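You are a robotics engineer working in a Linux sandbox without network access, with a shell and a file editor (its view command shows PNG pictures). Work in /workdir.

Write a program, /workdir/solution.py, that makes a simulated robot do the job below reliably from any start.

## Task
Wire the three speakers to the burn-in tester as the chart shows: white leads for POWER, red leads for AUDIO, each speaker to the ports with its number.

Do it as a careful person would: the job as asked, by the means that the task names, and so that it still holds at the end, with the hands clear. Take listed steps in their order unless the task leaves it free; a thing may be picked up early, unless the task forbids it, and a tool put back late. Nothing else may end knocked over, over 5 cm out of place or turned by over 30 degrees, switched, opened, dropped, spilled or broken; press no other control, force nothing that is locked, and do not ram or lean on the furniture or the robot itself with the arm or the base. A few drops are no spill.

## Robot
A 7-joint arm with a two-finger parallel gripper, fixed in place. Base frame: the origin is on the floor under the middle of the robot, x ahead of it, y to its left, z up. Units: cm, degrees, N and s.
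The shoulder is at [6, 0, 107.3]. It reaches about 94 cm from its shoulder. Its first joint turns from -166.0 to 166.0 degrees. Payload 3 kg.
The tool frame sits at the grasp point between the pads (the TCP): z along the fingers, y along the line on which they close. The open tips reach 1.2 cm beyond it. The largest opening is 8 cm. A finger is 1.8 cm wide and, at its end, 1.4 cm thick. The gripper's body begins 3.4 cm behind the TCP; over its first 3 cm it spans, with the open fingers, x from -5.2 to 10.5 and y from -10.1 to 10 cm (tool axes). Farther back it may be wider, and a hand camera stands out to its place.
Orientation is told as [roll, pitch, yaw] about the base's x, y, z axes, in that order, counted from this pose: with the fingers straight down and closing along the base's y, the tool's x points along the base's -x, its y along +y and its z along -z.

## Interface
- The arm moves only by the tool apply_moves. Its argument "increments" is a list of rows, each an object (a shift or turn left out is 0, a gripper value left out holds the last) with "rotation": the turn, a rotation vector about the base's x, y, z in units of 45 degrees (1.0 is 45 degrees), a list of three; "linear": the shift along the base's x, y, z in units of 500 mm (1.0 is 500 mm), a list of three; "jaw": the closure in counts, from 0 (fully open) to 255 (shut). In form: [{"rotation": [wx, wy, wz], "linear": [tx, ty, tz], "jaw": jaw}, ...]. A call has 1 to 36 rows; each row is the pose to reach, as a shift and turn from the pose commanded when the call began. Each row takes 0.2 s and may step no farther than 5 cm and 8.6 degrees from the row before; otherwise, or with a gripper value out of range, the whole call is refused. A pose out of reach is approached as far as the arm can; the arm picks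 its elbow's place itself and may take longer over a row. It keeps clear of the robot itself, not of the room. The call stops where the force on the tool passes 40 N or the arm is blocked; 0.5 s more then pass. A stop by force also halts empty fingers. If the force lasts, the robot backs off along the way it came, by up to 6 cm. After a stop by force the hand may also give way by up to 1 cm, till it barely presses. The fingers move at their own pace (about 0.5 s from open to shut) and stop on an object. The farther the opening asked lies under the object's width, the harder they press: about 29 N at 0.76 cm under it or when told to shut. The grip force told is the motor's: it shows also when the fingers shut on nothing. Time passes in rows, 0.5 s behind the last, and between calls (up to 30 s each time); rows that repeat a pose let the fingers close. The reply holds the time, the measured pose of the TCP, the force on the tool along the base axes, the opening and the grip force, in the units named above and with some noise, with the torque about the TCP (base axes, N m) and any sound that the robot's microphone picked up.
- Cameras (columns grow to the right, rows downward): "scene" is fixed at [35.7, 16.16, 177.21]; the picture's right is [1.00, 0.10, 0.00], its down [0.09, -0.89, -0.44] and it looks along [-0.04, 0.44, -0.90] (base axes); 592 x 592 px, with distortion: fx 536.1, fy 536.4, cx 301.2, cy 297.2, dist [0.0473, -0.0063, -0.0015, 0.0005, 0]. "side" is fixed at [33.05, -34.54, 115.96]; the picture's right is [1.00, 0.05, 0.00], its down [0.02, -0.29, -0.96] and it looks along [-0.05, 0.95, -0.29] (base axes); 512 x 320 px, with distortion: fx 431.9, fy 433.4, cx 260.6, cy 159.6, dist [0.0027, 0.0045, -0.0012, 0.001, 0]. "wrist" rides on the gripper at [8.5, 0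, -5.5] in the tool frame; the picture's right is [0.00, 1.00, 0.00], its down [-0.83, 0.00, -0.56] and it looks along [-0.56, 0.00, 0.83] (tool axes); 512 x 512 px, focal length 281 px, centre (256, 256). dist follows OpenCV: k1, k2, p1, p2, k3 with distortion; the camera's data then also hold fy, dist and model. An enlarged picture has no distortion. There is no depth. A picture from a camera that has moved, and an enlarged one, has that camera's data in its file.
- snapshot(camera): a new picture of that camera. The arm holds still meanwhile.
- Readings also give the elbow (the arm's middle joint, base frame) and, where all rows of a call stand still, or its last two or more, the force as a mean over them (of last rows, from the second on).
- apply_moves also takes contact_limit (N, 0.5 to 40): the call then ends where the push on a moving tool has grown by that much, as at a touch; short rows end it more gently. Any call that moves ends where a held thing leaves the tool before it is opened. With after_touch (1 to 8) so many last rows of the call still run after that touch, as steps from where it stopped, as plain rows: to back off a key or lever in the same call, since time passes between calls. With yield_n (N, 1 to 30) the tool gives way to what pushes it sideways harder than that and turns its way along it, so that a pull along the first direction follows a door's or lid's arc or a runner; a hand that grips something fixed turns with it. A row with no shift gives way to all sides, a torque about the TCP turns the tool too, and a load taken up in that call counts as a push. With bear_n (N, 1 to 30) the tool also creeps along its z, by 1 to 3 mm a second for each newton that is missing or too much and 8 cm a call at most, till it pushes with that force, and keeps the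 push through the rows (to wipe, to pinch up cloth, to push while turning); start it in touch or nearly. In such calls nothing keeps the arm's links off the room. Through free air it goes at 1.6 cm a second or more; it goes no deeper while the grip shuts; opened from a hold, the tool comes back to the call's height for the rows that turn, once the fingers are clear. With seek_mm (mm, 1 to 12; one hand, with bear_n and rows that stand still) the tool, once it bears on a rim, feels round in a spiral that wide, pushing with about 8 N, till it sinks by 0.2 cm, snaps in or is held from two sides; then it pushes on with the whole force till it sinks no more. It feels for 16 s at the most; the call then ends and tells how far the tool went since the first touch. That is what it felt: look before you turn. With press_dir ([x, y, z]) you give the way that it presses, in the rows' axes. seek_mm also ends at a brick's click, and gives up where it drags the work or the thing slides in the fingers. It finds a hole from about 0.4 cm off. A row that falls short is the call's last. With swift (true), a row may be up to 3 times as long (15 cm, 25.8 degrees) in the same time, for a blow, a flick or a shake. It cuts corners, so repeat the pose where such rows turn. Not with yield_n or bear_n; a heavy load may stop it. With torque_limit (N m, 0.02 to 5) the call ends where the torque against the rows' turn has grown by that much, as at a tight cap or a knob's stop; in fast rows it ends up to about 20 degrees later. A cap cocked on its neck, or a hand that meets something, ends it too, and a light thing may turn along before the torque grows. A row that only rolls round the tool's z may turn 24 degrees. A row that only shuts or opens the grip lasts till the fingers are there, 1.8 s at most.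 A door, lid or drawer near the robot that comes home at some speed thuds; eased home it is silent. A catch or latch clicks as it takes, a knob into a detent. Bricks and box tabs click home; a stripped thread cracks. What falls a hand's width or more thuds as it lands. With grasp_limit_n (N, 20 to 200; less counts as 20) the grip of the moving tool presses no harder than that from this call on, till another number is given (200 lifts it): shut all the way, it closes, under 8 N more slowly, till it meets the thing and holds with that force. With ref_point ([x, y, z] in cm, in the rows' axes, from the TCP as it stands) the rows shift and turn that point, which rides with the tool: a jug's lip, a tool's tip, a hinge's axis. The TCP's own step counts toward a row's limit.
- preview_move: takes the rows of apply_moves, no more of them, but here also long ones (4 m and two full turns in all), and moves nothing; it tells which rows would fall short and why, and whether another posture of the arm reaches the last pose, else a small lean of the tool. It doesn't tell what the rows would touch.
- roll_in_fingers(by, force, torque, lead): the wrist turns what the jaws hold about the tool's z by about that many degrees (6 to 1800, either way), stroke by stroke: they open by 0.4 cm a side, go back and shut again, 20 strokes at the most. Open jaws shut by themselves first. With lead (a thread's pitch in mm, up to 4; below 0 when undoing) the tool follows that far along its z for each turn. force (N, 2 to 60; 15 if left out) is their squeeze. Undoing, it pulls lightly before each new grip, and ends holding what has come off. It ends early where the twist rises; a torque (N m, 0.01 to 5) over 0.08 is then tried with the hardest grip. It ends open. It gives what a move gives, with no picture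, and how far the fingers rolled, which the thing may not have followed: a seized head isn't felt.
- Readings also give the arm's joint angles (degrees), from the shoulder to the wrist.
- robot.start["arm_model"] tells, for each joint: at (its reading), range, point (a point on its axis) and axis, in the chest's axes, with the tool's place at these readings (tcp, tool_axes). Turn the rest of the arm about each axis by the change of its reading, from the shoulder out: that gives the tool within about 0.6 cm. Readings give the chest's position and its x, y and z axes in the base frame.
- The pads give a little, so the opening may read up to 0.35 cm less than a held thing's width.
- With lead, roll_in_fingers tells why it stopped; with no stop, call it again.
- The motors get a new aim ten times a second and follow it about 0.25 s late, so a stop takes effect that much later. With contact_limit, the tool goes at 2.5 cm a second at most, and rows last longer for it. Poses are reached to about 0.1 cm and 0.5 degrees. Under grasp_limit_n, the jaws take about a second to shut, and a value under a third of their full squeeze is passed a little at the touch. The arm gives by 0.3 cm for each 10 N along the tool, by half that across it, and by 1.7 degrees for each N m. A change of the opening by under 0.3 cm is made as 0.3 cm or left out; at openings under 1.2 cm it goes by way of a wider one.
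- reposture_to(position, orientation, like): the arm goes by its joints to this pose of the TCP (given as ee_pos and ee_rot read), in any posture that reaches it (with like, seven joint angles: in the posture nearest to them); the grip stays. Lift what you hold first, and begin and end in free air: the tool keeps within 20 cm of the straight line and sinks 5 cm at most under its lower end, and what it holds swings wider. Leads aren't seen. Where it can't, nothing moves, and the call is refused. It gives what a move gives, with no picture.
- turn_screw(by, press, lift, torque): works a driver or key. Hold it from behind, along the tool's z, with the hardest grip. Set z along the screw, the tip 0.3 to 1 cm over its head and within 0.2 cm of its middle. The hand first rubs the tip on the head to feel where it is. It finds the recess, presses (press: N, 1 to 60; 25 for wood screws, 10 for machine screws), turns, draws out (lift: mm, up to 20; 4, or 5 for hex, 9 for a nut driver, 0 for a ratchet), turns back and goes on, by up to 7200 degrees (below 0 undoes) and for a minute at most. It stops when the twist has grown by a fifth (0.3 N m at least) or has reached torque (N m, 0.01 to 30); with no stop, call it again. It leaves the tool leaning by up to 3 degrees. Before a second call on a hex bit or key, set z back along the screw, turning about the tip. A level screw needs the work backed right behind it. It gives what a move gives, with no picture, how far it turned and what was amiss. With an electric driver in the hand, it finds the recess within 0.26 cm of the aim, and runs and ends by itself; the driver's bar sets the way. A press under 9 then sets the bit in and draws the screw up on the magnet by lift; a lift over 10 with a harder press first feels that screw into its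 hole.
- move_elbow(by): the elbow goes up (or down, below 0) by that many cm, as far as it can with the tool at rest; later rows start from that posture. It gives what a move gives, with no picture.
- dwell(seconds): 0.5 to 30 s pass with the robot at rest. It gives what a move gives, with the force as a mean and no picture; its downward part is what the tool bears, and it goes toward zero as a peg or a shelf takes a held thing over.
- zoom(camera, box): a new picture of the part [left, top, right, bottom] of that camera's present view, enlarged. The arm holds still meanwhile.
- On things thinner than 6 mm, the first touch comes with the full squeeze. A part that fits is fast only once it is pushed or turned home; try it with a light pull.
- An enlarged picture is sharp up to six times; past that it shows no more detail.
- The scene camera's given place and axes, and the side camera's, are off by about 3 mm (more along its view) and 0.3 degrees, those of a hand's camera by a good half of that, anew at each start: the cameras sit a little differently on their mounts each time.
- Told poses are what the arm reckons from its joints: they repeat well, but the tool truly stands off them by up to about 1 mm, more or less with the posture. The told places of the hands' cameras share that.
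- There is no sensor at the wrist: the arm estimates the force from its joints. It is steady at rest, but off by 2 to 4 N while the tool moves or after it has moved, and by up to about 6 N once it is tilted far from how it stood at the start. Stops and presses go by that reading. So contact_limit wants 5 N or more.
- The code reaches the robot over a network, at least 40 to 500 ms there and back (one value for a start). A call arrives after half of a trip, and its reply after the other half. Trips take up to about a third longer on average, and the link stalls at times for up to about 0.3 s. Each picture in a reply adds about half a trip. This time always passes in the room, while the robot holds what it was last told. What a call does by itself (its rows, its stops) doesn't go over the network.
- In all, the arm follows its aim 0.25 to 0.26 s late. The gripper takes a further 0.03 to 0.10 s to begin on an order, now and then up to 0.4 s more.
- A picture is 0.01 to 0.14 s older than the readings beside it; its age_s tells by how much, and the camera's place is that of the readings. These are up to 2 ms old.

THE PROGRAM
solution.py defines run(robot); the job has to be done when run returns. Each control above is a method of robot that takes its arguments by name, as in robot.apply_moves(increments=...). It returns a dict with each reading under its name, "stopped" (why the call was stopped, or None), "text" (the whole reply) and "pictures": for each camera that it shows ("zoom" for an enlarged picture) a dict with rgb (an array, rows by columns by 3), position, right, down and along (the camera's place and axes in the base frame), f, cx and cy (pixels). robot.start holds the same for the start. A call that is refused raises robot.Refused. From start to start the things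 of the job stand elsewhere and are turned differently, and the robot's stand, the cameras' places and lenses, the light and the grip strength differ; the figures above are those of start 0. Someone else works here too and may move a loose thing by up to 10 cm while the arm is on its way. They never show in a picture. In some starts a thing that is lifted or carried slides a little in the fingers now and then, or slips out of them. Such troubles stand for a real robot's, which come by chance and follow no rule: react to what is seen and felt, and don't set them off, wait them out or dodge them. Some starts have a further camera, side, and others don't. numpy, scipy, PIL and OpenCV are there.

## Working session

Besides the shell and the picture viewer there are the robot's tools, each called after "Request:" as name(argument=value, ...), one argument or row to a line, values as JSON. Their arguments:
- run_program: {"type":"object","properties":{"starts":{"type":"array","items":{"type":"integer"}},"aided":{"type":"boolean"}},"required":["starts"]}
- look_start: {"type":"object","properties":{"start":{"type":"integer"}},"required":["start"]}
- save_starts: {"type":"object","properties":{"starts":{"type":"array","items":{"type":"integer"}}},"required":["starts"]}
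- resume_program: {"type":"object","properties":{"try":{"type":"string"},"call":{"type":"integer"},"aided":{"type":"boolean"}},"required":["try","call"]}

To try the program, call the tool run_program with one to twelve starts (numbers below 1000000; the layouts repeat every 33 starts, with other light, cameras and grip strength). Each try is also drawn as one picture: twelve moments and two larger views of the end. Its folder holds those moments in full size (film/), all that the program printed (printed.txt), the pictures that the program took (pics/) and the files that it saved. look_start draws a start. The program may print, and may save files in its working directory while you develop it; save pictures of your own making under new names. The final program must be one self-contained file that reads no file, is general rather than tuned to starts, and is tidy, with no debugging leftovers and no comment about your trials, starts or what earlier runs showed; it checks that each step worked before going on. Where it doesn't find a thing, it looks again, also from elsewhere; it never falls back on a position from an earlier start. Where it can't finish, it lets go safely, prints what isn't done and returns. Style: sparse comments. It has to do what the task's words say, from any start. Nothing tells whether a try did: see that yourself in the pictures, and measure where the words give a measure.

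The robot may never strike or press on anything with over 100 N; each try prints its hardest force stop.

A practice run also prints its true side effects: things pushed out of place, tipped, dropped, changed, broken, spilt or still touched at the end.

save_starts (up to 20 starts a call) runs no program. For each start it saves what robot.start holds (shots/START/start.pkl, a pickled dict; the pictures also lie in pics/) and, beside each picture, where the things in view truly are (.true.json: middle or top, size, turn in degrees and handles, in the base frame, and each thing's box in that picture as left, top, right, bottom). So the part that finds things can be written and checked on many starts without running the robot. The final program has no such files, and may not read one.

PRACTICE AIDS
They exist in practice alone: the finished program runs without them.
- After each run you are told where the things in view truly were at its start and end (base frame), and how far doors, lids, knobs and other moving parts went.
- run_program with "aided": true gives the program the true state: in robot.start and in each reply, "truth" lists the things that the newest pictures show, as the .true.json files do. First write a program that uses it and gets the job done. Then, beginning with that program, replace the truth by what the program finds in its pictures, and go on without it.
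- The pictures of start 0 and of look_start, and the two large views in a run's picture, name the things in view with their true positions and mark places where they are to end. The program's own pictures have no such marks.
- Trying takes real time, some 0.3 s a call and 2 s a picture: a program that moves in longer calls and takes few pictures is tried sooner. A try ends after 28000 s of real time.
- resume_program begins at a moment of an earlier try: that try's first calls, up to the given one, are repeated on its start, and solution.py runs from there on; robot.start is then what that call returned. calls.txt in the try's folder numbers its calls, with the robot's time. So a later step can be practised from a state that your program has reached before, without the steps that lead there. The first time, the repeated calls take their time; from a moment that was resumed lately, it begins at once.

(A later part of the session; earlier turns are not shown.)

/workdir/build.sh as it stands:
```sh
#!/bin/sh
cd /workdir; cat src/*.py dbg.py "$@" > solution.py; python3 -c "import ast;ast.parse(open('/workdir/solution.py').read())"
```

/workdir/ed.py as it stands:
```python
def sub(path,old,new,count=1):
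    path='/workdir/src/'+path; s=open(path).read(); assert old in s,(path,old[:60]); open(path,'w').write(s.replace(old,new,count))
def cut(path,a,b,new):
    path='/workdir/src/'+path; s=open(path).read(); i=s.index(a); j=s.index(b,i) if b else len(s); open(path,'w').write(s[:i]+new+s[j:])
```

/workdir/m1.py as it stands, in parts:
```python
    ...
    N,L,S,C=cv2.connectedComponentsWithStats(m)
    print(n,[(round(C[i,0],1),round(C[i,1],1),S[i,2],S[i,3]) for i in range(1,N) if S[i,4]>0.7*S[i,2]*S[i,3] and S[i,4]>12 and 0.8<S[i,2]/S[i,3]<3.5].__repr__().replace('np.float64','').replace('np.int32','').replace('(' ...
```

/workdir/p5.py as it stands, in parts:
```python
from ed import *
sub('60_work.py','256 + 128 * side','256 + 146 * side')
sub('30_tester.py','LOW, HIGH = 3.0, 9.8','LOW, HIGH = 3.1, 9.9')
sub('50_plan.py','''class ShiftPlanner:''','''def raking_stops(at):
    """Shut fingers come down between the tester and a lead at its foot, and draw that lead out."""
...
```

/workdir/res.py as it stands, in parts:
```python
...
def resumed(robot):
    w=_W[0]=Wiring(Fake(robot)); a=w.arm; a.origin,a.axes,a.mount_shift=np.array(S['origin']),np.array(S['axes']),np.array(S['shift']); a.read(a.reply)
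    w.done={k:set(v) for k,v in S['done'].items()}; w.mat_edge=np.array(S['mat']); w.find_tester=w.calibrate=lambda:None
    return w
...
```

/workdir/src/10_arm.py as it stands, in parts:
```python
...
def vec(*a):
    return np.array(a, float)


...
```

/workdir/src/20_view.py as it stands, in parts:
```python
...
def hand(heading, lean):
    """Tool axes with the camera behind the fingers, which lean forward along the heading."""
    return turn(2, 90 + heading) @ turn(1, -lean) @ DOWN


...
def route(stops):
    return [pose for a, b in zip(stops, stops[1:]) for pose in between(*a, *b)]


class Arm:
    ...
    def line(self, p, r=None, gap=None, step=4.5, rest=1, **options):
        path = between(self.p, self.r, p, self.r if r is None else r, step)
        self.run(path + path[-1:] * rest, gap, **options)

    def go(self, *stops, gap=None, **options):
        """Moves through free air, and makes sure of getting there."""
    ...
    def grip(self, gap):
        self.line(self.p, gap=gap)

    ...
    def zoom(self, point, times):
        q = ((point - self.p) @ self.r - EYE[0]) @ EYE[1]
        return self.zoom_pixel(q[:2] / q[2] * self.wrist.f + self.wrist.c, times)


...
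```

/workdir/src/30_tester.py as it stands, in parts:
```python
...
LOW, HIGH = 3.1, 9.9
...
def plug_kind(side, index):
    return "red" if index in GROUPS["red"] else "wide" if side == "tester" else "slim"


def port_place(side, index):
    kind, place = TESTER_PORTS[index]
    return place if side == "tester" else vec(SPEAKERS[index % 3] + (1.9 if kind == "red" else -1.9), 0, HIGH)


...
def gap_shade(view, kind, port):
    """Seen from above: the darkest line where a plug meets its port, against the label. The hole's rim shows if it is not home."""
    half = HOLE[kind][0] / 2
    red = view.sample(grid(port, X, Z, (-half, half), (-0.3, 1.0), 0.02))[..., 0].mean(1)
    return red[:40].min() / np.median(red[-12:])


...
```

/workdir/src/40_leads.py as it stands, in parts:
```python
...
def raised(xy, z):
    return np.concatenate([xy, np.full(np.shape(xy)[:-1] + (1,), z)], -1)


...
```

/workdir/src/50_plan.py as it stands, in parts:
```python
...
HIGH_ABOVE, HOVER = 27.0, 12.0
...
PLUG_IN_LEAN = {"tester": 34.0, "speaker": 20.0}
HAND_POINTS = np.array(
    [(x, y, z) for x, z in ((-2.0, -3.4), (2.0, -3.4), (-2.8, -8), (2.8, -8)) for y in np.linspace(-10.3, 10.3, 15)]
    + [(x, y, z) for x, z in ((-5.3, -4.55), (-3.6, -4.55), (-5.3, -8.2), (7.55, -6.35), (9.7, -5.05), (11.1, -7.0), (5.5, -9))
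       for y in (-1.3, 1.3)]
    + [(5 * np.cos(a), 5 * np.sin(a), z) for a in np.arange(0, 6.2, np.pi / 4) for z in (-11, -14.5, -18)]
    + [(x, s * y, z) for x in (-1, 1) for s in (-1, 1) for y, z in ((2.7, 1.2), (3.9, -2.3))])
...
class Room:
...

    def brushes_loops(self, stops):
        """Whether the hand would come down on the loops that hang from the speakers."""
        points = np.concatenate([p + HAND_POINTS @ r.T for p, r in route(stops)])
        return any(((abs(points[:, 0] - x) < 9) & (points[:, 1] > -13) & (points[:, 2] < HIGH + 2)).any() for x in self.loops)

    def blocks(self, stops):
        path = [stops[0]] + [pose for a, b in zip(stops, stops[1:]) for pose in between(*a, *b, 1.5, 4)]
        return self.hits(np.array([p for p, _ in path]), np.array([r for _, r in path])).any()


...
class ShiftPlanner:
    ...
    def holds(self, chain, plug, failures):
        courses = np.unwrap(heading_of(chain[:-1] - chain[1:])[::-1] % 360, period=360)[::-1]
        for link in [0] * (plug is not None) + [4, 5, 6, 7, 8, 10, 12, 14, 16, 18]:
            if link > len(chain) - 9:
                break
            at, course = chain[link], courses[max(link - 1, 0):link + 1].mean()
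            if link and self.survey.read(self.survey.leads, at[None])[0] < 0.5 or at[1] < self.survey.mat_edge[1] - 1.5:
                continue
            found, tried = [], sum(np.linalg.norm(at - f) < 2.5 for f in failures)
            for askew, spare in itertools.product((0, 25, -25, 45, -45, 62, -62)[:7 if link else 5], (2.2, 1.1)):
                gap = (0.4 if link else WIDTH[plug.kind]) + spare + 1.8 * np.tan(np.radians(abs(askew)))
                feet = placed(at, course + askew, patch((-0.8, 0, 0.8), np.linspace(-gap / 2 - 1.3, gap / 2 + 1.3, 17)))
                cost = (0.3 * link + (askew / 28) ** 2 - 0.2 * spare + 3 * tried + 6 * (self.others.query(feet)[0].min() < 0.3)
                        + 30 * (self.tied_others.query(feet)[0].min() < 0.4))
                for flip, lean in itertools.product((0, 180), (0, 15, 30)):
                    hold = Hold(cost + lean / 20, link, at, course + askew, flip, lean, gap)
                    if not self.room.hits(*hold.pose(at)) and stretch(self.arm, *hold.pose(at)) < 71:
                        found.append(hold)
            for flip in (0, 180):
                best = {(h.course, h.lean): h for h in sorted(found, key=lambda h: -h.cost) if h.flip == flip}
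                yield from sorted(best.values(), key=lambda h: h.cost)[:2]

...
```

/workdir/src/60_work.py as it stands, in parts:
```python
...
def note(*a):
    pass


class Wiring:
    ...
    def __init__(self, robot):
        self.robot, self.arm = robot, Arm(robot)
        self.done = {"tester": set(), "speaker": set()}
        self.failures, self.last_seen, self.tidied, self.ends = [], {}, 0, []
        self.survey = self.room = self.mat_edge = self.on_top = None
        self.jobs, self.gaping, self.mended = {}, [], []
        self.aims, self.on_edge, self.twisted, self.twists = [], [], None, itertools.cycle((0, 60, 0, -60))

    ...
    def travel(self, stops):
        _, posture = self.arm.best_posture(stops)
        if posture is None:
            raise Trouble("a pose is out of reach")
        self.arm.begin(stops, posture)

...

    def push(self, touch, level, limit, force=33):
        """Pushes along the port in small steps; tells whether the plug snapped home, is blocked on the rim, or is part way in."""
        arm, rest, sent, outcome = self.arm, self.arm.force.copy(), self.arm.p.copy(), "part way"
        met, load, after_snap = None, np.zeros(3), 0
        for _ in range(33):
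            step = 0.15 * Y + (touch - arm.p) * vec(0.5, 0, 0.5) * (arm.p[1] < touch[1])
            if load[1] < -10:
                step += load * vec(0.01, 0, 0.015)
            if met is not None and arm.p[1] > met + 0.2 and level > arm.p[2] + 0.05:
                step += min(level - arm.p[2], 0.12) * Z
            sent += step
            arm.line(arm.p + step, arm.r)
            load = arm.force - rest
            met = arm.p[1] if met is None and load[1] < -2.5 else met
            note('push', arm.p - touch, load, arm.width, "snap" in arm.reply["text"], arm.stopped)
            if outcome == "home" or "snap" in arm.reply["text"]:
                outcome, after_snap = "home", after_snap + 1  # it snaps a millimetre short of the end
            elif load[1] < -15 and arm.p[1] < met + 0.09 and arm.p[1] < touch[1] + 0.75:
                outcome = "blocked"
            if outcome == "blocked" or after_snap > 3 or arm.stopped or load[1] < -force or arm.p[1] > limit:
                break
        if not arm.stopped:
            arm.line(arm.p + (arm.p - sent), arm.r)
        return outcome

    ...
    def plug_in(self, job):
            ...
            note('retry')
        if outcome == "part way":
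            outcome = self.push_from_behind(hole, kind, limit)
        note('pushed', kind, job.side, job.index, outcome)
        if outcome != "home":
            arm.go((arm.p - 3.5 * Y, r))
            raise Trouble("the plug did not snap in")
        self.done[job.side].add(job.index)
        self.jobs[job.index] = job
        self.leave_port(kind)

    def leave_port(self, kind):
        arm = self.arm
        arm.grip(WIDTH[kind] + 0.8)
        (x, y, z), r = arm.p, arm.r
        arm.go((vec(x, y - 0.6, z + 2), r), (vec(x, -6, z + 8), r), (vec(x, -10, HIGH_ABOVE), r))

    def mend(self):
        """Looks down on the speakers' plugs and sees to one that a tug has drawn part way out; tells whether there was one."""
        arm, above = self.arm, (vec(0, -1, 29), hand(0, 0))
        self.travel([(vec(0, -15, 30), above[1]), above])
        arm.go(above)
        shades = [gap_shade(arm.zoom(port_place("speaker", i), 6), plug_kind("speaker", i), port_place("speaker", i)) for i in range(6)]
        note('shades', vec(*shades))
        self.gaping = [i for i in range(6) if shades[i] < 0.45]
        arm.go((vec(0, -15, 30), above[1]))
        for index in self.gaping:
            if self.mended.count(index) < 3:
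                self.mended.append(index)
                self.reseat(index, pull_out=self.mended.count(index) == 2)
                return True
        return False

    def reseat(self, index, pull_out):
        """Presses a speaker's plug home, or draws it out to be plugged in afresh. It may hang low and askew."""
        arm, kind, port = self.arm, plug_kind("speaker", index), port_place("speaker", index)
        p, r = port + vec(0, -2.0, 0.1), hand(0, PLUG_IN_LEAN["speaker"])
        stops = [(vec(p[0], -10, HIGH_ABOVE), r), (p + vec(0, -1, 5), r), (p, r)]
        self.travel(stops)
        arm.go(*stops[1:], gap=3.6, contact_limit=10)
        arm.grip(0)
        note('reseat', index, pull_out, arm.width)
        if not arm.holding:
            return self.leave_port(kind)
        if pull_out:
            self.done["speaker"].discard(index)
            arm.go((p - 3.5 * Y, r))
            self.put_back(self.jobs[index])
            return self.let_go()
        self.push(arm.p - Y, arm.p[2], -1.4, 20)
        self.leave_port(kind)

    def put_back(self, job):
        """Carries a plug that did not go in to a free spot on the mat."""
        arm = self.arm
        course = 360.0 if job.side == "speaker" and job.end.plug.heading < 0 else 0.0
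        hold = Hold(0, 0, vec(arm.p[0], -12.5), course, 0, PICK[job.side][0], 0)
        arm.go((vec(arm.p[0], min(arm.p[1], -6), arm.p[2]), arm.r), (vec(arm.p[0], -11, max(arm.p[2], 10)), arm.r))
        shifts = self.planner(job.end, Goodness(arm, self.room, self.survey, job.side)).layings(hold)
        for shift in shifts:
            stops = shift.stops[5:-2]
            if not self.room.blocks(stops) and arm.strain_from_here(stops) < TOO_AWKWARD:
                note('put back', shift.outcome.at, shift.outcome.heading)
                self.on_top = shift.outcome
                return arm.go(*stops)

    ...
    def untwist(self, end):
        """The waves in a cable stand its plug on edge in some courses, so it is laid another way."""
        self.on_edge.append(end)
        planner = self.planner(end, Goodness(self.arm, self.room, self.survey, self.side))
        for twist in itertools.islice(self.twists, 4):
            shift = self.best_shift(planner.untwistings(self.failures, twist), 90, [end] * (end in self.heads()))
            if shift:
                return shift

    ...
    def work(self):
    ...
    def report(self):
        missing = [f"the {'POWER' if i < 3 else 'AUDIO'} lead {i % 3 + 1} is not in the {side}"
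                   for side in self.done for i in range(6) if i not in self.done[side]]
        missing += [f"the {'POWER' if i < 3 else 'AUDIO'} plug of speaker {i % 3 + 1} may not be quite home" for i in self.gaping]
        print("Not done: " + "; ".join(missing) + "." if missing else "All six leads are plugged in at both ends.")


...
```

```bash
cd /workdir && cat > /tmp/e.py <<'E'
from ed import *
cut('60_work.py','''    def mend(self):''','''    def put_back(''','''    def mend(self):
        """Looks down on the speakers' plugs and presses home one that a tug has drawn part way out; tells whether it did."""
        arm, ports = self.arm, [port_place("speaker", i) for i in range(6)]
        before, above = (vec(0, -15, 30), hand(0, 0)), (vec(0, -1, 29), hand(0, 0))
        self.travel([before, above])
        arm.go(above)
        shades = [gap_shade(arm.zoom(port, 6), plug_kind("speaker", i), port) for i, port in enumerate(ports)]
        note('shades', vec(*shades))
        self.gaping = [i for i in range(6) if shades[i] < 0.42]
        arm.go(before)
        for index in self.gaping:
            if self.mended.count(index) < 2:
                self.mended.append(index)
                self.reseat(plug_kind("speaker", index), ports[index])
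                return True
        return False

    def reseat(self, kind, port):
        """A drooping plug jams, so it is lifted under the push until it resists."""
        arm, p, r = self.arm, port - 2.4 * Y, hand(0, PLUG_IN_LEAN["speaker"])
        stops = [(vec(p[0], -10, HIGH_ABOVE), r), (p + vec(0, -1, 5), r), (p, r)]
        self.travel(stops)
        arm.go(*stops[1:], gap=3.6, contact_limit=10)
        arm.grip(0)
        rest, load, lifting = arm.force.copy(), np.zeros(3), True
        for _ in range(30):
            if not arm.holding or arm.stopped or load[1] < -22 or arm.p[1] > -1.5:
                break
            lifting = lifting and load[2] > -10.5 and arm.p[2] < p[2] + 1
            arm.line(arm.p + vec(0.01 * load[0], 0.15 * (load[1] > -12 or not lifting), 0.1 * (lifting and load[1] < -5)), r)
            load = arm.force - rest
            note('reseat', arm.p - p, load)
        arm.line(arm.p + load * vec(0.02, 0.02, 0.03), r)
        self.leave_port(kind)

''')
sub('60_work.py','''        self.jobs, self.gaping, self.mended = {}, [], []''','''        self.gaping, self.mended = [], []''')
sub('60_work.py','''        self.jobs[job.index] = job
''','')
sub('60_work.py','def push(self, touch, level, limit, force=33):','def push(self, touch, level, limit):')
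sub('60_work.py','load[1] < -force or','load[1] < -33 or')
E
PYTHONPATH=. python3 /tmp/e.py; for r in 047_start211 044_start211 043_start194; do grep -E " shift |survey|does not lie" runs/$r/log.txt | sed -E "s/np.float64//g; s/'cost[^,]*, //; s/'course.*'twist'/tw/; s/r[0-9]@[^:]*:[0-9]+//g" | grep -A2 "does not lie" | cut -c1-150; done
```

```text
61 t1102 trouble the plug does not lie flat None
62 t1109 survey s1@[-17. -17.]:30
63 t1109 shift 11.30 {'link': 6, 'at': array([-12.06, -18.25]), tw: 0} [ -0.36 -19.3    1.2 ] [  3.84 -15.09] -40.00
--
78 t1198 trouble the plug does not lie flat None
79 t1206 survey s1@[-20. -17.]:30
80 t1206 shift 19.58 {'link': 6, 'at': array([-14.76, -15.77]), tw: 0} [  2.72 -16.17   1.2 ] [  8.28 -13.92] -68.00
--
87 t1244 trouble the plug does not lie flat None
88 t1251 survey s1@[-13. -22.]:30
89 t1251 shift 24.25 {'link': 0, 'at': array([-13.25, -22.18]), tw: -60} [-29.51  -1.3    8.  ] [-29.51  -1.3 ] 54.00
235 t525 trouble the plug does not lie flat None
236 t532 survey s2@[-15. -20.]:29 s@[ -2. -11.]:0   
238 t532 shift 12.26 {'link': 4, 'at': array([-12.38, -22.82]), tw: 0} [-21.89 -14.58   1.2 ] [-25.87 -15.  ] 96.00
--
247 t583 trouble the plug does not lie flat None
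248 t591 survey s2@[-24. -13.]:30   
249 t591 shift 27.53 {'link': 0, 'at': array([-23.84, -13.24]), tw: 60} [-19.9  -20.37   8.  ] [-19.9  -20.37] 96.00
--
258 t641 trouble the plug does not lie flat None
259 t648 survey s2@[-20. -22.]:30   
260 t648 shift 19.94 {'link': 10, 'at': array([-11.79, -17.57]), tw: 0} [  1.95 -18.45   1.2 ] [ 10.64 -14.01] -54.00
--
344 t846 trouble the plug does not lie flat None
345 t853 survey s2@[  9. -24.]:30
346 t853 shift 19.24 {'link': 0, 'at': array([  9.24, -23.98]), tw: -60} [  8.44 -15.09   8.  ] [  8.44 -15.09] -40.00
11 t381 trouble the plug does not lie flat None
12 t387 survey s2@[-20. -25.]:30 s1@[-26. -17.]:30 s0@[-10. -23.]:30   
15 t387 shift 9.08 {'link': 7, 'at': array([-16.15, -20.56]), tw: 0} [-23.59 -14.95   1.2 ] [-29.25 -10.83] 54.00
--
232 t922 trouble the plug does not lie flat None
233 t928 survey s0@[-18. -18.]:29
234 t928 shift 19.35 {'link': 0, 'at': array([-17.81, -18.49]), tw: 60} [-25.44 -15.09   8.  ] [-25.44 -15.09] 40.00
--
240 t975 trouble the plug does not lie flat None
241 t982 survey s0@[-14. -22.]:26
242 t982 shift 17.44 {'link': 4, 'at': array([-10.12, -21.69]), tw: 0} [  2.9  -16.37   1.2 ] [  6.88 -16.79] -96.00
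--
248 t1030 trouble the plug does not lie flat None
249 t1038 survey s0@[  4. -21.]:26
250 t1038 shift 25.40 {'link': 0, 'at': array([  4.12, -20.67]), tw: -60} [-33.8  -12.59   8.  ] [-33.8  -12.59] 82.00
```

```bash
cd /workdir && cat > /tmp/e.py <<'E'
from ed import *
cut('50_plan.py','''    def brushes_loops(''','''    def blocks(''','''    def among_loops(self, points, reach):
        """Whether any of these points lies among the loops that hang from the speakers."""
        x, y, z = np.reshape(points, (-1, 3)).T
        return any(((abs(x - middle) < 9) & (y > -reach) & (z < HIGH + 2)).any() for middle in self.loops)

    def brushes_loops(self, stops):
        return self.among_loops([p + HAND_POINTS @ r.T for p, r in route(stops)], 13)

''')
sub('50_plan.py','''                        + 30 * (self.tied_others.query(feet)[0].min() < 0.4))''',
'''                        + 30 * (self.tied_others.query(feet)[0].min() < 0.4) + 30 * self.room.among_loops(raised(at, 0), 10))''')
sub('60_work.py','itertools.cycle((0, 60, 0, -60))','itertools.cycle((0, 0, 60, 0, 0, -60))')
sub('60_work.py','itertools.islice(self.twists, 4)','itertools.islice(self.twists, 6)')
E
PYTHONPATH=. python3 /tmp/e.py; cat > x7.py <<'E'
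def run(robot):
    w=resumed(robot); w.ROUNDS=8
    try: w.work(); print('DONE',sum(map(len,w.done.values()))); w.report()
    except Exception:
        import traceback; print(traceback.format_exc()[-600:])
E
./build.sh res.py x7.py
```

```text
(no output)
```

Request:
resume_program(
  try="044_start211",
  call=576,
)

```text
start 211: the program ran to its end; ended at 1074 s after 109 calls; force stops 0; side effects: none; picture: runs/049_start211/film.png
truly, at the start (base frame, cm): white power lead middle [1.9, 48.6, 74.2]; wide white plug middle [-8.9, 59.1, 74.4], turned 46.0 degrees; slim white plug middle [12.7, 38.0, 74.4], turned -134.0 degrees; red audio lead middle [39.3, 29.2, 74.3]; red plug middle [30.5, 41.8, 74.5], turned 28.0 degrees; red plug middle [49.0, 17.3, 74.5], turned -144.0 degrees; white power lead middle [4.0, 55.5, 74.2]; wide white plug middle [-6.8, 66.1, 74.4], turned 45.0 degrees; slim white plug middle [14.6, 44.8, 74.4], turned -135.0 degrees; red audio lead middle [25.0, 32.1, 74.2]; red plug middle [13.4, 42.2, 74.5], turned 49.0 degrees; red plug middle [36.6, 22.0, 74.5], turned -131.0 degrees; white power lead middle [11.7, 63.7, 74.2]; wide white plug middle [4.7, 77.1, 74.4], turned 27.0 degrees; slim white plug middle [18.5, 50.3, 74.4], turned -153.0 degrees; red audio lead middle [32.2, 41.0, 74.6]
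truly, at the end (base frame, cm): white power lead middle [24.3, 47.8, 78.5]; wide white plug middle [24.8, 57.2, 77.0], turned -46.0 degrees; slim white plug middle [34.1, 47.9, 83.8], turned -48.0 degrees; red audio lead middle [32.5, 38.8, 78.9]; red plug middle [37.1, 45.4, 83.8], turned 136.0 degrees; red plug middle [37.1, 45.4, 77.0], turned 135.0 degrees; white power lead middle [20.6, 51.8, 78.6]; wide white plug middle [21.7, 60.5, 77.0], turned -44.0 degrees; slim white plug middle [26.3, 55.8, 83.8], turned -45.0 degrees; red audio lead middle [25.1, 47.1, 78.6]; red plug middle [33.8, 48.7, 77.0], turned -45.0 degrees; red plug middle [29.2, 53.3, 83.8], turned -44.0 degrees; white power lead middle [12.7, 58.1, 79.1]; wide white plug middle [18.4, 63.8, 77.0], turned -44.0 degrees; slim white plug middle [18.3, 63.7, 83.8], turned -45.0 degrees; red audio lead middle [20.5, 52.2, 78.4]
DONE 12
All six leads are plugged in at both ends.
```

```bash
cd /workdir && cut -c1-140 runs/049_start211/log.txt | grep -v " port "
```

```text
12 t972 shades [0.22 0.24 0.76 0.58 1.07 1.02]
13 t990 reseat [-0.02 -0.09 -0.09] [ 0.73 -5.51  0.7 ]
14 t991 reseat [-0.02 -0.09 -0.08] [ 0.53 -8.7   0.3 ]
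15 t992 reseat [-0.02 -0.   -0.07] [  0.89 -10.04  -1.5 ]
16 t993 reseat [-0.02  0.01 -0.06] [  0.61 -11.45  -2.9 ]
17 t994 reseat [-0.03  0.01 -0.05] [  0.41 -14.49  -4.  ]
18 t996 reseat [-0.02  0.02 -0.03] [ -0.44 -14.5   -5.6 ]
19 t997 reseat [-0.08  0.06  0.02] [ -0.09 -12.3   -6.9 ]
20 t998 reseat [-0.07  0.07  0.06] [  0.12 -12.66  -7.  ]
21 t999 reseat [-0.07  0.07  0.07] [ -0.52 -12.31  -9.3 ]
22 t1000 reseat [-0.05  0.07  0.1 ] [ -1.02 -11.81 -10.6 ]
23 t1001 reseat [-0.05  0.08  0.11] [ -0.44 -15.63 -10.3 ]
24 t1002 reseat [-0.05  0.08  0.12] [  1.28 -20.01  -7.9 ]
25 t1004 reseat [-0.05  0.08  0.13] [  1.86 -24.53  -7.9 ]
38 t1019 shades [0.76 0.24 0.69 0.56 0.7  0.99]
39 t1036 reseat [ 0.   -0.08 -0.01] [ 0.16 -4.24  0.7 ]
40 t1037 reseat [-0.   -0.07 -0.01] [ 0.6 -8.2  1.6]
41 t1038 reseat [-0.01 -0.05  0.03] [  0.54 -11.95   1.3 ]
42 t1040 reseat [-0.04 -0.01 -0.  ] [  0.34 -15.27  -0.8 ]
43 t1041 reseat [-0.04 -0.01  0.01] [  0.13 -15.06  -2.7 ]
44 t1042 reseat [-0.04 -0.    0.02] [  0.27 -13.93  -5.1 ]
45 t1043 reseat [-0.03  0.01  0.03] [ -0.52 -13.15  -6.8 ]
46 t1044 reseat [-0.06  0.01  0.06] [ -0.73 -12.66  -8.3 ]
47 t1046 reseat [-0.06  0.03  0.1 ] [ -0.59 -12.8   -8.3 ]
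48 t1047 reseat [-0.05  0.13  0.23] [-1.17 -7.71 -9.1 ]
49 t1048 reseat [-0.06  0.28  0.35] [-0.75 -7.99 -9.  ]
50 t1049 reseat [-0.06  0.3   0.37] [ -0.52 -11.88  -8.7 ]
51 t1050 reseat [-0.04  0.4   0.45] [ -1.15 -12.38  -9.1 ]
52 t1051 reseat [-0.03  0.41  0.48] [ -1.23 -11.32 -10.3 ]
53 t1052 reseat [-0.03  0.41  0.5 ] [ -0.5  -16.97 -11.4 ]
54 t1054 reseat [-0.07  0.43  0.5 ] [  0.72 -21.28 -10.7 ]
55 t1055 reseat [-0.06  0.44  0.51] [  1.3  -25.52  -9.8 ]
68 t1070 shades [0.78 0.78 0.67 0.54 0.69 0.98]
```

```bash
cd /workdir && cat > /tmp/e.py <<'E'
from ed import *
sub('60_work.py','''self.reseat(plug_kind("speaker", index), ports[index])''','''self.reseat(plug_kind("speaker", index), ports[index], 7 + 3.5 * self.mended.count(index))''')
sub('60_work.py','''def reseat(self, kind, port):
        """A drooping plug jams, so it is lifted under the push until it resists."""''','''def reseat(self, kind, port, resistance):
        """A drooping plug jams, so it is lifted under the push until it resists with this force."""''')
sub('60_work.py','load[2] > -10.5 and','load[2] > -resistance and')
E
PYTHONPATH=. python3 /tmp/e.py; ./build.sh
```

```text
(no output)
```

Request:
run_program(
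  starts=[231,232,233,234,235,236,238,240,242,245,246,248],
)

```text
start 231: the program ran to its end; ended at 758 s after 540 calls; force stops 1, the hardest at 40 N; side effects: none; picture: runs/050_start231/film.png
truly, at the start (base frame, cm): white power lead middle [31.3, 61.5, 74.2]; wide white plug middle [19.3, 70.8, 74.4], turned 53.0 degrees; slim white plug middle [43.2, 52.3, 74.4], turned -128.0 degrees; red audio lead middle [40.1, 48.9, 74.6]; red plug middle [38.4, 64.1, 74.6], turned -169.0 degrees; red plug middle [43.1, 33.7, 74.5], turned 12.0 degrees; white power lead middle [18.5, 58.0, 74.2]; wide white plug middle [9.8, 70.4, 74.4], turned 35.0 degrees; slim white plug middle [27.1, 45.7, 74.4], turned -145.0 degrees; red audio lead middle [44.5, 53.6, 74.2]; red plug middle [35.0, 65.8, 74.5], turned 38.0 degrees; red plug middle [53.9, 41.5, 74.5], turned -142.0 degrees; white power lead middle [29.4, 69.0, 74.2]; wide white plug middle [19.6, 80.5, 74.4], turned 40.0 degrees; slim white plug middle [39.0, 57.5, 74.4], turned -140.0 degrees; red audio lead middle [43.8, 43.2, 74.4]
truly, at the end (base frame, cm): white power lead middle [33.5, 59.0, 79.2]; wide white plug middle [35.8, 67.6, 77.0], turned -44.0 degrees; slim white plug middle [40.4, 62.9, 83.9], turned -45.0 degrees; red audio lead middle [34.7, 59.3, 78.8]; red plug middle [35.4, 68.4, 83.8], turned 135.0 degrees; red plug middle [44.7, 59.0, 77.0], turned 134.0 degrees; white power lead middle [26.8, 65.1, 79.4]; wide white plug middle [32.6, 70.9, 77.0], turned -44.0 degrees; slim white plug middle [32.5, 70.8, 83.8], turned -45.0 degrees; red audio lead middle [45.5, 46.4, 79.6]; red plug middle [51.3, 52.5, 83.8], turned -45.0 degrees; red plug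 middle [51.3, 52.5, 77.0], turned -45.0 degrees; white power lead middle [40.5, 54.0, 78.7]; wide white plug middle [39.1, 64.4, 77.0], turned -44.0 degrees; slim white plug middle [48.3, 55.0, 83.8], turned -45.0 degrees; red audio lead middle [38.9, 53.6, 79.7]
DONE 12

start 232: the program ran to its end; ended at 935 s after 559 calls; force stops 0; side effects: none; picture: runs/050_start232/film.png
truly, at the start (base frame, cm): white power lead middle [13.6, 53.0, 74.2]; wide white plug middle [4.0, 64.8, 74.4], turned 39.0 degrees; slim white plug middle [23.0, 41.3, 74.4], turned -141.0 degrees; red audio lead middle [54.2, 26.9, 74.7]; red plug middle [42.7, 36.9, 74.5], turned 51.0 degrees; red plug middle [64.5, 15.5, 74.5], turned -139.0 degrees; white power lead middle [18.1, 55.5, 74.2]; wide white plug middle [7.4, 66.1, 74.4], turned 45.0 degrees; slim white plug middle [28.7, 44.8, 74.4], turned -135.0 degrees; red audio lead middle [44.3, 40.8, 74.3]; red plug middle [32.6, 50.8, 74.5], turned 53.0 degrees; red plug middle [54.7, 29.4, 74.5], turned -143.0 degrees; white power lead middle [30.0, 63.0, 74.2]; wide white plug middle [21.9, 75.8, 74.4], turned 32.0 degrees; slim white plug middle [38.0, 50.3, 74.4], turned -148.0 degrees; red audio lead middle [58.0, 30.4, 74.7]
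truly, at the end (base frame, cm): white power lead middle [40.7, 47.0, 78.7]; wide white plug middle [39.1, 57.3, 77.0], turned -44.0 degrees; slim white plug middle [48.3, 47.9, 83.8], turned -45.0 degrees; red audio lead middle [45.4, 39.4, 79.6]; red plug middle [51.2, 45.5, 77.0], turned -45.0 degrees; red plug middle [51.3, 45.5, 83.8], turned -45.0 degrees; white power lead middle [33.8, 51.7, 79.5]; wide white plug middle [35.8, 60.5, 77.0], turned -44.0 degrees; slim white plug middle [40.4, 55.8, 83.8], turned -45.0 degrees; red audio lead middle [34.2, 52.6, 78.4]; red plug middle [35.4, 61.3, 83.8], turned -45.0 degrees; red plug middle [44.8, 52.0, 77.0], turned -45.0 degrees; white power lead middle [26.8, 58.2, 79.3]; wide white plug middle [32.5, 63.8, 77.1], turned -44.0 degrees; slim white plug middle [32.4, 63.7, 83.9], turned -45.0 degrees; red audio lead middle [39.0, 46.4, 79.3]
DONE 12

start 233: the program ran to its end; ended at 708 s after 501 calls; force stops 0; side effects: none; picture: runs/050_start233/film.png
truly, at the start (base frame, cm): white power lead middle [12.7, 54.7, 74.2]; wide white plug middle [2.4, 65.8, 74.4], turned 43.0 degrees; slim white plug middle [22.9, 43.7, 74.4], turned -137.0 degrees; red audio lead middle [48.8, 31.7, 74.9]; red plug middle [45.2, 46.0, 74.6], turned -4.0 degrees; red plug middle [58.9, 20.8, 74.5], turned -125.0 degrees; white power lead middle [14.0, 59.4, 74.2]; wide white plug middle [3.9, 70.6, 74.4], turned 42.0 degrees; slim white plug middle [24.0, 48.2, 74.4], turned -138.0 degrees; red audio lead middle [38.0, 31.7, 74.3]; red plug middle [29.1, 44.2, 74.5], turned 34.0 degrees; red plug middle [47.0, 19.2, 74.5], turned -145.0 degrees; white power lead middle [26.6, 64.3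, 74.2]; wide white plug middle [15.4, 74.5, 74.4], turned 48.0 degrees; slim white plug middle [37.7, 54.2, 74.4], turned -132.0 degrees; red audio lead middle [35.2, 46.4, 74.3]
truly, at the end (base frame, cm): white power lead middle [37.1, 50.5, 78.6]; wide white plug middle [35.5, 60.8, 77.0], turned -44.0 degrees; slim white plug middle [44.8, 51.4, 83.8], turned -45.0 degrees; red audio lead middle [30.6, 56.4, 78.3]; red plug middle [31.9, 64.8, 83.8], turned -45.0 degrees; red plug middle [41.2, 55.5, 77.0], turned -45.0 degrees; white power lead middle [23.2, 61.6, 79.3]; wide white plug middle [29.0, 67.3, 77.0], turned -44.0 degrees; slim white plug middle [28.9, 67.3, 83.8], turned -45.0 degrees; red audio lead middle [35.3, 50.3, 79.8]; red plug middle [44.5, 52.3, 77.0], turned -45.0 degrees; red plug middle [39.8, 56.9, 83.8], turned -45.0 degrees; white power lead middle [30.1, 55.3, 79.4]; wide white plug middle [32.3, 64.1, 77.0], turned -44.0 degrees; slim white plug middle [36.8, 59.4, 83.8], turned -45.0 degrees; red audio lead middle [41.8, 42.9, 79.6]
DONE 12

start 234: the program ran to its end; ended at 918 s after 657 calls; force stops 0; side effects: none; picture: runs/050_start234/film.png
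truly, at the start (base frame, cm): white power lead middle [51.7, 37.9, 74.2]; wide white plug middle [51.6, 53.1, 74.4], turned 0.0 degrees; slim white plug middle [51.8, 22.9, 74.4], turned -180.0 degrees; red audio lead middle [55.5, -1.8, 74.2]; red plug middle [55.6, 13.6, 74.5], turned -1.0 degrees; red plug middle [55.3, -17.2, 74.5], turned 179.0 degrees; white power lead middle [68.7, 36.2, 74.4]; wide white plug middle [65.4, 50.9, 74.4], turned 11.0 degrees; slim white plug middle [71.6, 21.4, 74.4], turned -171.0 degrees; red audio lead middle [59.8, 10.8, 74.2]; red plug middle [59.2, 26.2, 74.5], turned 2.0 degrees; red plug middle [60.2, -4.6, 74.5], turned -178.0 degrees; white power lead middle [70.0, 30.0, 74.2]; wide white plug middle [73.1, 44.8, 74.4], turned -12.0 degrees; slim white plug middle [67.0, 15.3, 74.4], turned 168.0 degrees; red audio lead middle [61.9, -2.2, 74.2]
truly, at the end (base frame, cm): white power lead middle [65.6, 25.7, 78.8]; wide white plug middle [73.1, 27.5, 77.0], turned -90.0 degrees; slim white plug middle [73.0, 20.9, 83.8], turned -91.0 degrees; red audio lead middle [67.2, 9.9, 80.6]; red plug middle [73.4, 5.9, 77.0], turned -91.0 degrees; red plug middle [73.4, 5.9, 83.8], turned -90.0 degrees; white power lead middle [67.8, 14.2, 78.8]; wide white plug middle [73.1, 22.9, 77.0], turned -89.0 degrees; slim white plug middle [73.0, 9.7, 83.9], turned -90.0 degrees; red audio lead middle [67.4, 19.4, 80.4]; red plug middle [73.4, 28.3, 83.8], turned -90.0 degrees; red plug middle [73.3, 15.1, 77.0], turned -90.0 degrees; white power lead middle [65.7, 30.4, 78.5]; wide white plug middle [73.1, 32.1, 77.0], turned -89.0 degrees; slim white plug middle [73.0, 32.1, 83.8], turned -90.0 degrees; red audio lead middle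 [65.4, 13.0, 79.1]
DONE 12

start 235: the program ran to its end; ended at 786 s after 540 calls; force stops 0; side effects: none; picture: runs/050_start235/film.png
truly, at the start (base frame, cm): white power lead middle [5.4, 61.7, 74.2]; wide white plug middle [-4.9, 72.8, 74.4], turned 43.0 degrees; slim white plug middle [15.5, 50.7, 74.4], turned -137.0 degrees; red audio lead middle [33.0, 37.7, 74.2]; red plug middle [23.0, 49.4, 74.5], turned 40.0 degrees; red plug middle [42.9, 25.9, 74.5], turned -140.0 degrees; white power lead middle [8.6, 65.1, 74.2]; wide white plug middle [-2.5, 75.4, 74.4], turned 47.0 degrees; slim white plug middle [19.6, 54.8, 74.4], turned -133.0 degrees; red audio lead middle [50.3, 39.2, 74.2]; red plug middle [42.0, 52.2, 74.5], turned 32.0 degrees; red plug middle [58.5, 26.2, 74.5], turned -148.0 degrees; white power lead middle [18.8, 66.9, 74.2]; wide white plug middle [5.2, 73.6, 74.4], turned 64.0 degrees; slim white plug middle [32.3, 60.2, 74.4], turned -116.0 degrees; red audio lead middle [42.3, 38.0, 74.2]
truly, at the end (base frame, cm): white power lead middle [33.7, 54.1, 78.6]; wide white plug middle [32.0, 64.4, 77.0], turned -45.0 degrees; slim white plug middle [41.2, 55.0, 83.8], turned -45.0 degrees; red audio lead middle [31.7, 54.0, 79.7]; red plug middle [40.9, 55.8, 77.0], turned -45.0 degrees; red plug middle [36.3, 60.5, 83.8], turned -45.0 degrees; white power lead middle [26.2, 59.1, 79.2]; wide white plug middle [28.7, 67.6, 77.0], turned -45.0 degrees; slim white plug middle [33.3, 62.9, 83.9], turned -45.0 degrees; red audio lead middle [27.7, 61.6, 78.8]; red plug middle [28.3, 68.4, 83.8], turned 135.0 degrees; red plug middle [37.7, 59.0, 77.0], turned 135.0 degrees; white power lead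 middle [19.7, 65.2, 79.1]; wide white plug middle [25.5, 70.9, 77.0], turned -44.0 degrees; slim white plug middle [25.4, 70.8, 83.8], turned -45.0 degrees; red audio lead middle [38.3, 46.4, 79.9]
DONE 12

start 236: the program ran to its end; ended at 761 s after 515 calls; force stops 0; side effects: none; picture: runs/050_start236/film.png
truly, at the start (base frame, cm): white power lead middle [16.5, 58.2, 74.2]; wide white plug middle [6.6, 69.7, 74.4], turned 41.0 degrees; slim white plug middle [26.3, 46.9, 74.4], turned -139.0 degrees; red audio lead middle [37.9, 38.2, 74.2]; red plug middle [28.4, 50.4, 74.5], turned 38.0 degrees; red plug middle [47.4, 26.1, 74.5], turned -142.0 degrees; white power lead middle [12.9, 64.9, 74.2]; wide white plug middle [2.1, 75.6, 74.4], turned 46.0 degrees; slim white plug middle [23.5, 54.4, 74.4], turned -135.0 degrees; red audio lead middle [37.8, 55.4, 74.3]; red plug middle [27.4, 66.7, 74.5], turned 43.0 degrees; red plug middle [48.3, 44.1, 74.5], turned -137.0 degrees; white power lead middle [31.0, 68.4, 74.2]; wide white plug middle [21.4, 80.1, 74.4], turned 34.0 degrees; slim white plug middle [42.5, 59.0, 74.4], turned -121.0 degrees; red audio lead middle [42.2, 42.1, 74.2]
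truly, at the end (base frame, cm): white power lead middle [36.7, 57.5, 78.8]; wide white plug middle [35.5, 67.9, 77.0], turned -45.0 degrees; slim white plug middle [44.8, 58.5, 83.8], turned -45.0 degrees; red audio lead middle [35.3, 57.4, 79.8]; red plug middle [44.5, 59.3, 77.0], turned -45.0 degrees; red plug middle [39.8, 64.0, 83.8], turned -45.0 degrees; white power lead middle [29.8, 62.6, 79.0]; wide white plug middle [32.3, 71.1, 76.9], turned -44.0 degrees; slim white plug middle [36.8, 66.4, 83.8], turned -45.0 degrees; red audio lead middle [42.1, 49.8, 79.6]; red plug middle [47.7, 56.1, 83.8], turned -45.0 degrees; red plug middle [47.7, 56.1, 77.0], turned -45.0 degrees; white power lead middle [23.2, 68.9, 79.1]; wide white plug middle [29.0, 74.4, 77.1], turned -44.0 degrees; slim white plug middle [28.9, 74.3, 83.8], turned -45.0 degrees; red audio lead middle [30.7, 63.2, 78.6]
DONE 12

start 238: the program ran to its end; ended at 679 s after 499 calls; force stops 0; side effects: none; picture: runs/050_start238/film.png
truly, at the start (base frame, cm): white power lead middle [64.8, 28.3, 74.5]; wide white plug middle [56.3, 39.4, 74.4], turned 56.0 degrees; slim white plug middle [65.5, 14.1, 74.4], turned 170.0 degrees; red audio lead middle [53.4, 5.7, 74.2]; red plug middle [53.2, 21.1, 74.5], turned 1.0 degrees; red plug middle [53.5, -9.7, 74.5], turned -179.0 degrees; white power lead middle [68.8, 41.5, 74.4]; wide white plug middle [66.5, 56.4, 74.4], turned 8.0 degrees; slim white plug middle [70.5, 26.6, 74.4], turned -177.0 degrees; red audio lead middle [59.5, 13.2, 74.2]; red plug middle [59.1, 28.6, 74.5], turned 1.0 degrees; red plug middle [59.7, -2.2, 74.5], turned -179.0 degrees; white power lead middle [68.9, 43.3, 74.2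]; wide white plug middle [72.2, 58.1, 74.4], turned -11.0 degrees; slim white plug middle [65.6, 28.6, 74.4], turned 171.0 degrees; red audio lead middle [62.0, 1.7, 74.2]
truly, at the end (base frame, cm): white power lead middle [65.0, 37.2, 79.1]; wide white plug middle [73.1, 37.1, 77.0], turned -90.0 degrees; slim white plug middle [73.0, 37.1, 83.8], turned -90.0 degrees; red audio lead middle [67.2, 29.0, 79.0]; red plug middle [73.4, 20.1, 77.0], turned -90.0 degrees; red plug middle [73.4, 33.3, 83.8], turned -90.0 degrees; white power lead middle [65.4, 28.2, 79.1]; wide white plug middle [73.1, 32.5, 77.0], turned -90.0 degrees; slim white plug middle [73.0, 26.0, 83.9], turned -90.0 degrees; red audio lead middle [65.5, 20.4, 79.5]; red plug middle [73.4, 15.5, 77.0], turned -90.0 degrees; red plug middle [73.4, 22.1, 83.8], turned -90.0 degrees; white power lead middle [67.4, 19.2, 78.5]; wide white plug middle [73.1, 27.9, 77.0], turned -89.0 degrees; slim white plug middle [73.0, 14.7, 83.8], turned -90.0 degrees; red audio lead middle [64.8, 10.8, 79.7]
DONE 12

start 240: the program ran to its end; ended at 790 s after 613 calls; force stops 2, the hardest at 40 N; side effects: none; picture: runs/050_start240/film.png
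truly, at the start (base frame, cm): white power lead middle [8.9, 58.6, 74.2]; wide white plug middle [-0.9, 70.1, 74.4], turned 40.0 degrees; slim white plug middle [18.5, 47.1, 74.4], turned -140.0 degrees; red audio lead middle [42.8, 35.1, 74.3]; red plug middle [29.2, 42.2, 74.5], turned 64.0 degrees; red plug middle [55.9, 26.9, 74.5], turned -124.0 degrees; white power lead middle [6.7, 66.4, 74.2]; wide white plug middle [-3.3, 77.8, 74.4], turned 41.0 degrees; slim white plug middle [16.6, 55.1, 74.4], turned -139.0 degrees; red audio lead middle [38.0, 55.4, 74.2]; red plug middle [27.1, 66.4, 74.5], turned 45.0 degrees; red plug middle [48.8, 44.4, 74.5], turned -135.0 degrees; white power lead middle [20.7, 70.0, 74.2]; wide white plug middle [11.9, 82.3, 74.4], turned 35.0 degrees; slim white plug middle [29.4, 57.7, 74.4], turned -145.0 degrees; red audio lead middle [37.2, 40.5, 74.8]
truly, at the end (base frame, cm): white power lead middle [30.0, 57.6, 78.8]; wide white plug middle [28.5, 67.9, 77.0], turned -44.0 degrees; slim white plug middle [37.7, 58.5, 83.8], turned -45.0 degrees; red audio lead middle [23.7, 62.6, 79.0]; red plug middle [34.1, 62.6, 77.0], turned -45.0 degrees; red plug middle [24.8, 71.9, 83.8], turned -45.0 degrees; white power lead middle [16.3, 68.6, 79.5]; wide white plug middle [22.0, 74.4, 77.0], turned -44.0 degrees; slim white plug middle [21.8, 74.3, 83.9], turned -45.0 degrees; red audio lead middle [34.7, 50.0, 79.7]; red plug middle [40.7, 56.1, 83.8], turned -44.0 degrees; red plug middle [40.7, 56.1, 77.0], turned -45.0 degrees; white power lead middle [23.0, 63.2, 78.2]; wide white plug middle [25.2, 71.2, 77.0], turned -45.0 degrees; slim white plug middle [29.8, 66.4, 83.8], turned -44.0 degrees; red audio lead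 middle [28.6, 56.8, 79.6]
DONE 12

start 242: the program ran to its end; ended at 964 s after 570 calls; force stops 0; side effects: none; picture: runs/050_start242/film.png
truly, at the start (base frame, cm): white power lead middle [37.2, 45.0, 74.2]; wide white plug middle [38.4, 60.1, 74.4], turned -5.0 degrees; slim white plug middle [36.0, 30.0, 74.4], turned 175.0 degrees; red audio lead middle [51.3, 18.0, 74.2]; red plug middle [51.6, 33.4, 74.5], turned -1.0 degrees; red plug middle [50.9, 2.6, 74.5], turned 179.0 degrees; white power lead middle [42.3, 44.2, 74.2]; wide white plug middle [42.1, 59.3, 74.4], turned 1.0 degrees; slim white plug middle [42.4, 29.1, 74.4], turned -179.0 degrees; red audio lead middle [43.6, 6.2, 74.2]; red plug middle [43.4, 21.6, 74.5], turned 1.0 degrees; red plug middle [43.9, -9.2, 74.5], turned -179.0 degrees; white power lead middle [54.6, 29.5, 74.2]; wide white plug middle [56.4, 44.6, 74.4], turned -6.0 degrees; slim white plug middle [52.9, 14.6, 74.4], turned 173.0 degrees; red audio lead middle [55.6, 15.3, 74.2]
truly, at the end (base frame, cm): white power lead middle [50.7, 27.3, 79.8]; wide white plug middle [58.1, 32.5, 77.0], turned -90.0 degrees; slim white plug middle [58.0, 25.9, 83.8], turned -90.0 degrees; red audio lead middle [51.4, 21.7, 79.5]; red plug middle [58.4, 22.1, 83.8], turned -91.0 degrees; red plug middle [58.4, 15.5, 77.0], turned 89.0 degrees; white power lead middle [50.0, 37.1, 79.2]; wide white plug middle [58.1, 37.1, 77.0], turned -90.0 degrees; slim white plug middle [58.0, 37.1, 83.8], turned -90.0 degrees; red audio lead middle [51.2, 27.1, 78.5]; red plug middle [58.4, 20.1, 77.0], turned -90.0 degrees; red plug middle [58.4, 33.3, 83.8], turned -90.0 degrees; white power lead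 middle [51.8, 19.5, 78.7]; wide white plug middle [58.1, 27.9, 77.0], turned -89.0 degrees; slim white plug middle [58.0, 14.7, 83.9], turned -90.0 degrees; red audio lead middle [50.0, 10.3, 79.4]
DONE 12

start 245: the program ran to its end; ended at 713 s after 516 calls; force stops 0; side effects: none; picture: runs/050_start245/film.png
truly, at the start (base frame, cm): white power lead middle [65.0, 35.8, 74.2]; wide white plug middle [62.7, 50.8, 74.4], turned 9.0 degrees; slim white plug middle [66.9, 20.9, 74.4], turned -173.0 degrees; red audio lead middle [53.2, 6.3, 74.2]; red plug middle [54.1, 21.7, 74.5], turned -3.0 degrees; red plug middle [52.3, -9.0, 74.5], turned 177.0 degrees; white power lead middle [50.9, 33.9, 74.2]; wide white plug middle [50.8, 49.1, 74.4], turned 0.0 degrees; slim white plug middle [50.9, 18.9, 74.4], turned -180.0 degrees; red audio lead middle [58.6, 1.9, 74.2]; red plug middle [58.1, 17.3, 74.5], turned 2.0 degrees; red plug middle [59.1, -13.5, 74.5], turned -178.0 degrees; white power lead middle [65.8, 42.3, 74.2]; wide white plug middle [62.6, 57.1, 74.4], turned 13.0 degrees; slim white plug middle [68.8, 27.6, 74.4], turned -168.0 degrees; red audio lead middle [60.6, 11.9, 74.2]
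truly, at the end (base frame, cm): white power lead middle [65.5, 27.6, 79.2]; wide white plug middle [73.1, 32.5, 77.0], turned -89.0 degrees; slim white plug middle [73.0, 26.0, 83.8], turned -90.0 degrees; red audio lead middle [65.6, 20.7, 79.9]; red plug middle [73.4, 15.5, 77.0], turned -90.0 degrees; red plug middle [73.4, 22.1, 83.8], turned -90.0 degrees; white power lead middle [66.9, 19.5, 78.9]; wide white plug middle [73.1, 27.9, 77.0], turned -89.0 degrees; slim white plug middle [73.0, 14.7, 83.8], turned -90.0 degrees; red audio lead middle [66.5, 28.2, 78.6]; red plug middle [73.4, 33.3, 83.8], turned -90.0 degrees; red plug middle [73.4, 20.1, 77.0], turned -90.0 degrees; white power lead middle [65.0, 37.1, 79.3]; wide white plug middle [73.1, 37.1, 77.0], turned -90.0 degrees; slim white plug middle [73.0, 37.2, 83.8], turned -90.0 degrees; red audio lead middle [64.9, 10.6, 79.7]
DONE 12

start 246: the program ran to its end; ended at 2937 s after 2012 calls; force stops 5, the hardest at 57 N; side effects: none; picture: runs/050_start246/film.png
truly, at the start (base frame, cm): white power lead middle [2.0, 57.7, 74.2]; wide white plug middle [-9.7, 67.3, 74.4], turned 51.0 degrees; slim white plug middle [13.6, 48.1, 74.4], turned -129.0 degrees; red audio lead middle [30.8, 47.3, 74.2]; red plug middle [19.9, 58.2, 74.5], turned 45.0 degrees; red plug middle [41.6, 36.4, 74.5], turned -135.0 degrees; white power lead middle [6.5, 60.0, 74.2]; wide white plug middle [-3.9, 71.0, 74.4], turned 44.0 degrees; slim white plug middle [16.9, 49.1, 74.4], turned -136.0 degrees; red audio lead middle [34.8, 31.2, 74.2]; red plug middle [25.3, 43.3, 74.5], turned 38.0 degrees; red plug middle [44.3, 19.1, 74.5], turned -142.0 degrees; white power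 lead middle [10.4, 65.8, 74.2]; wide white plug middle [1.0, 77.6, 74.4], turned 38.0 degrees; slim white plug middle [19.7, 54.0, 74.4], turned -142.0 degrees; red audio lead middle [38.3, 51.3, 74.2]
truly, at the end (base frame, cm): white power lead middle [23.5, 55.2, 79.1]; wide white plug middle [25.2, 64.0, 77.0], turned -42.0 degrees; slim white plug middle [29.7, 59.4, 83.7], turned -46.0 degrees; red audio lead middle [29.8, 51.6, 79.9]; red plug middle [31.8, 56.3, 83.6], turned -54.0 degrees; red plug middle [37.3, 52.2, 77.0], turned 132.0 degrees; white power lead middle [16.1, 61.7, 79.1]; wide white plug middle [21.9, 67.3, 77.0], turned -44.0 degrees; slim white plug middle [21.8, 67.3, 83.8], turned -45.0 degrees; red audio lead middle [24.3, 56.1, 78.2]; red plug middle [34.1, 55.5, 77.0], turned -45.0 degrees; red plug middle [24.8, 64.8, 83.8], turned -45.0 degrees; white power lead middle [30.7, 50.9, 78.6]; wide white plug middle [28.5, 60.8, 77.0], turned -44.0 degrees; slim white plug middle [37.7, 51.4, 83.8], turned -44.0 degrees; red audio lead middle [35.8, 45.9, 78.9]
DONE 11

start 248: the program ran to its end; ended at 834 s after 533 calls; force stops 0; side effects: none; picture: runs/050_start248/film.png
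truly, at the start (base frame, cm): white power lead middle [10.6, 56.4, 74.2]; wide white plug middle [0.4, 67.6, 74.4], turned 42.0 degrees; slim white plug middle [20.7, 45.2, 74.4], turned -138.0 degrees; red audio lead middle [36.3, 34.2, 74.2]; red plug middle [25.7, 45.3, 74.5], turned 43.0 degrees; red plug middle [46.9, 22.9, 74.5], turned -137.0 degrees; white power lead middle [16.3, 48.0, 74.2]; wide white plug middle [5.6, 58.7, 74.4], turned 45.0 degrees; slim white plug middle [26.9, 37.4, 74.4], turned -135.0 degrees; red audio lead middle [43.0, 50.0, 74.3]; red plug middle [33.2, 61.6, 74.5], turned 51.0 degrees; red plug middle [52.1, 37.8, 74.5], turned -136.0 degrees; white power lead middle [27.3, 60.6, 74.2]; wide white plug middle [17.2, 71.8, 74.4], turned 42.0 degrees; slim white plug middle [37.5, 49.5, 74.4], turned -137.0 degrees; red audio lead middle [46.0, 46.9, 74.4]
truly, at the end (base frame, cm): white power lead middle [30.2, 55.3, 79.5]; wide white plug middle [32.3, 64.1, 77.0], turned -44.0 degrees; slim white plug middle [36.8, 59.4, 83.8], turned -45.0 degrees; red audio lead middle [35.4, 49.9, 79.6]; red plug middle [39.8, 56.9, 83.8], turned -45.0 degrees; red plug middle [44.5, 52.3, 77.0], turned -45.0 degrees; white power lead middle [37.1, 50.5, 78.8]; wide white plug middle [35.5, 60.8, 77.0], turned -44.0 degrees; slim white plug middle [44.8, 51.4, 83.8], turned -45.0 degrees; red audio lead middle [30.7, 55.8, 78.6]; red plug middle [31.9, 64.8, 83.8], turned -45.0 degrees; red plug middle [41.2, 55.5, 77.0], turned -46.0 degrees; white power lead middle [23.3, 61.7, 79.1]; wide white plug middle [29.0, 67.3, 77.0], turned -44.0 degrees; slim white plug middle [28.9, 67.3, 83.8], turned -45.0 degrees; red audio lead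 middle [42.0, 42.8, 79.6]
DONE 12
```

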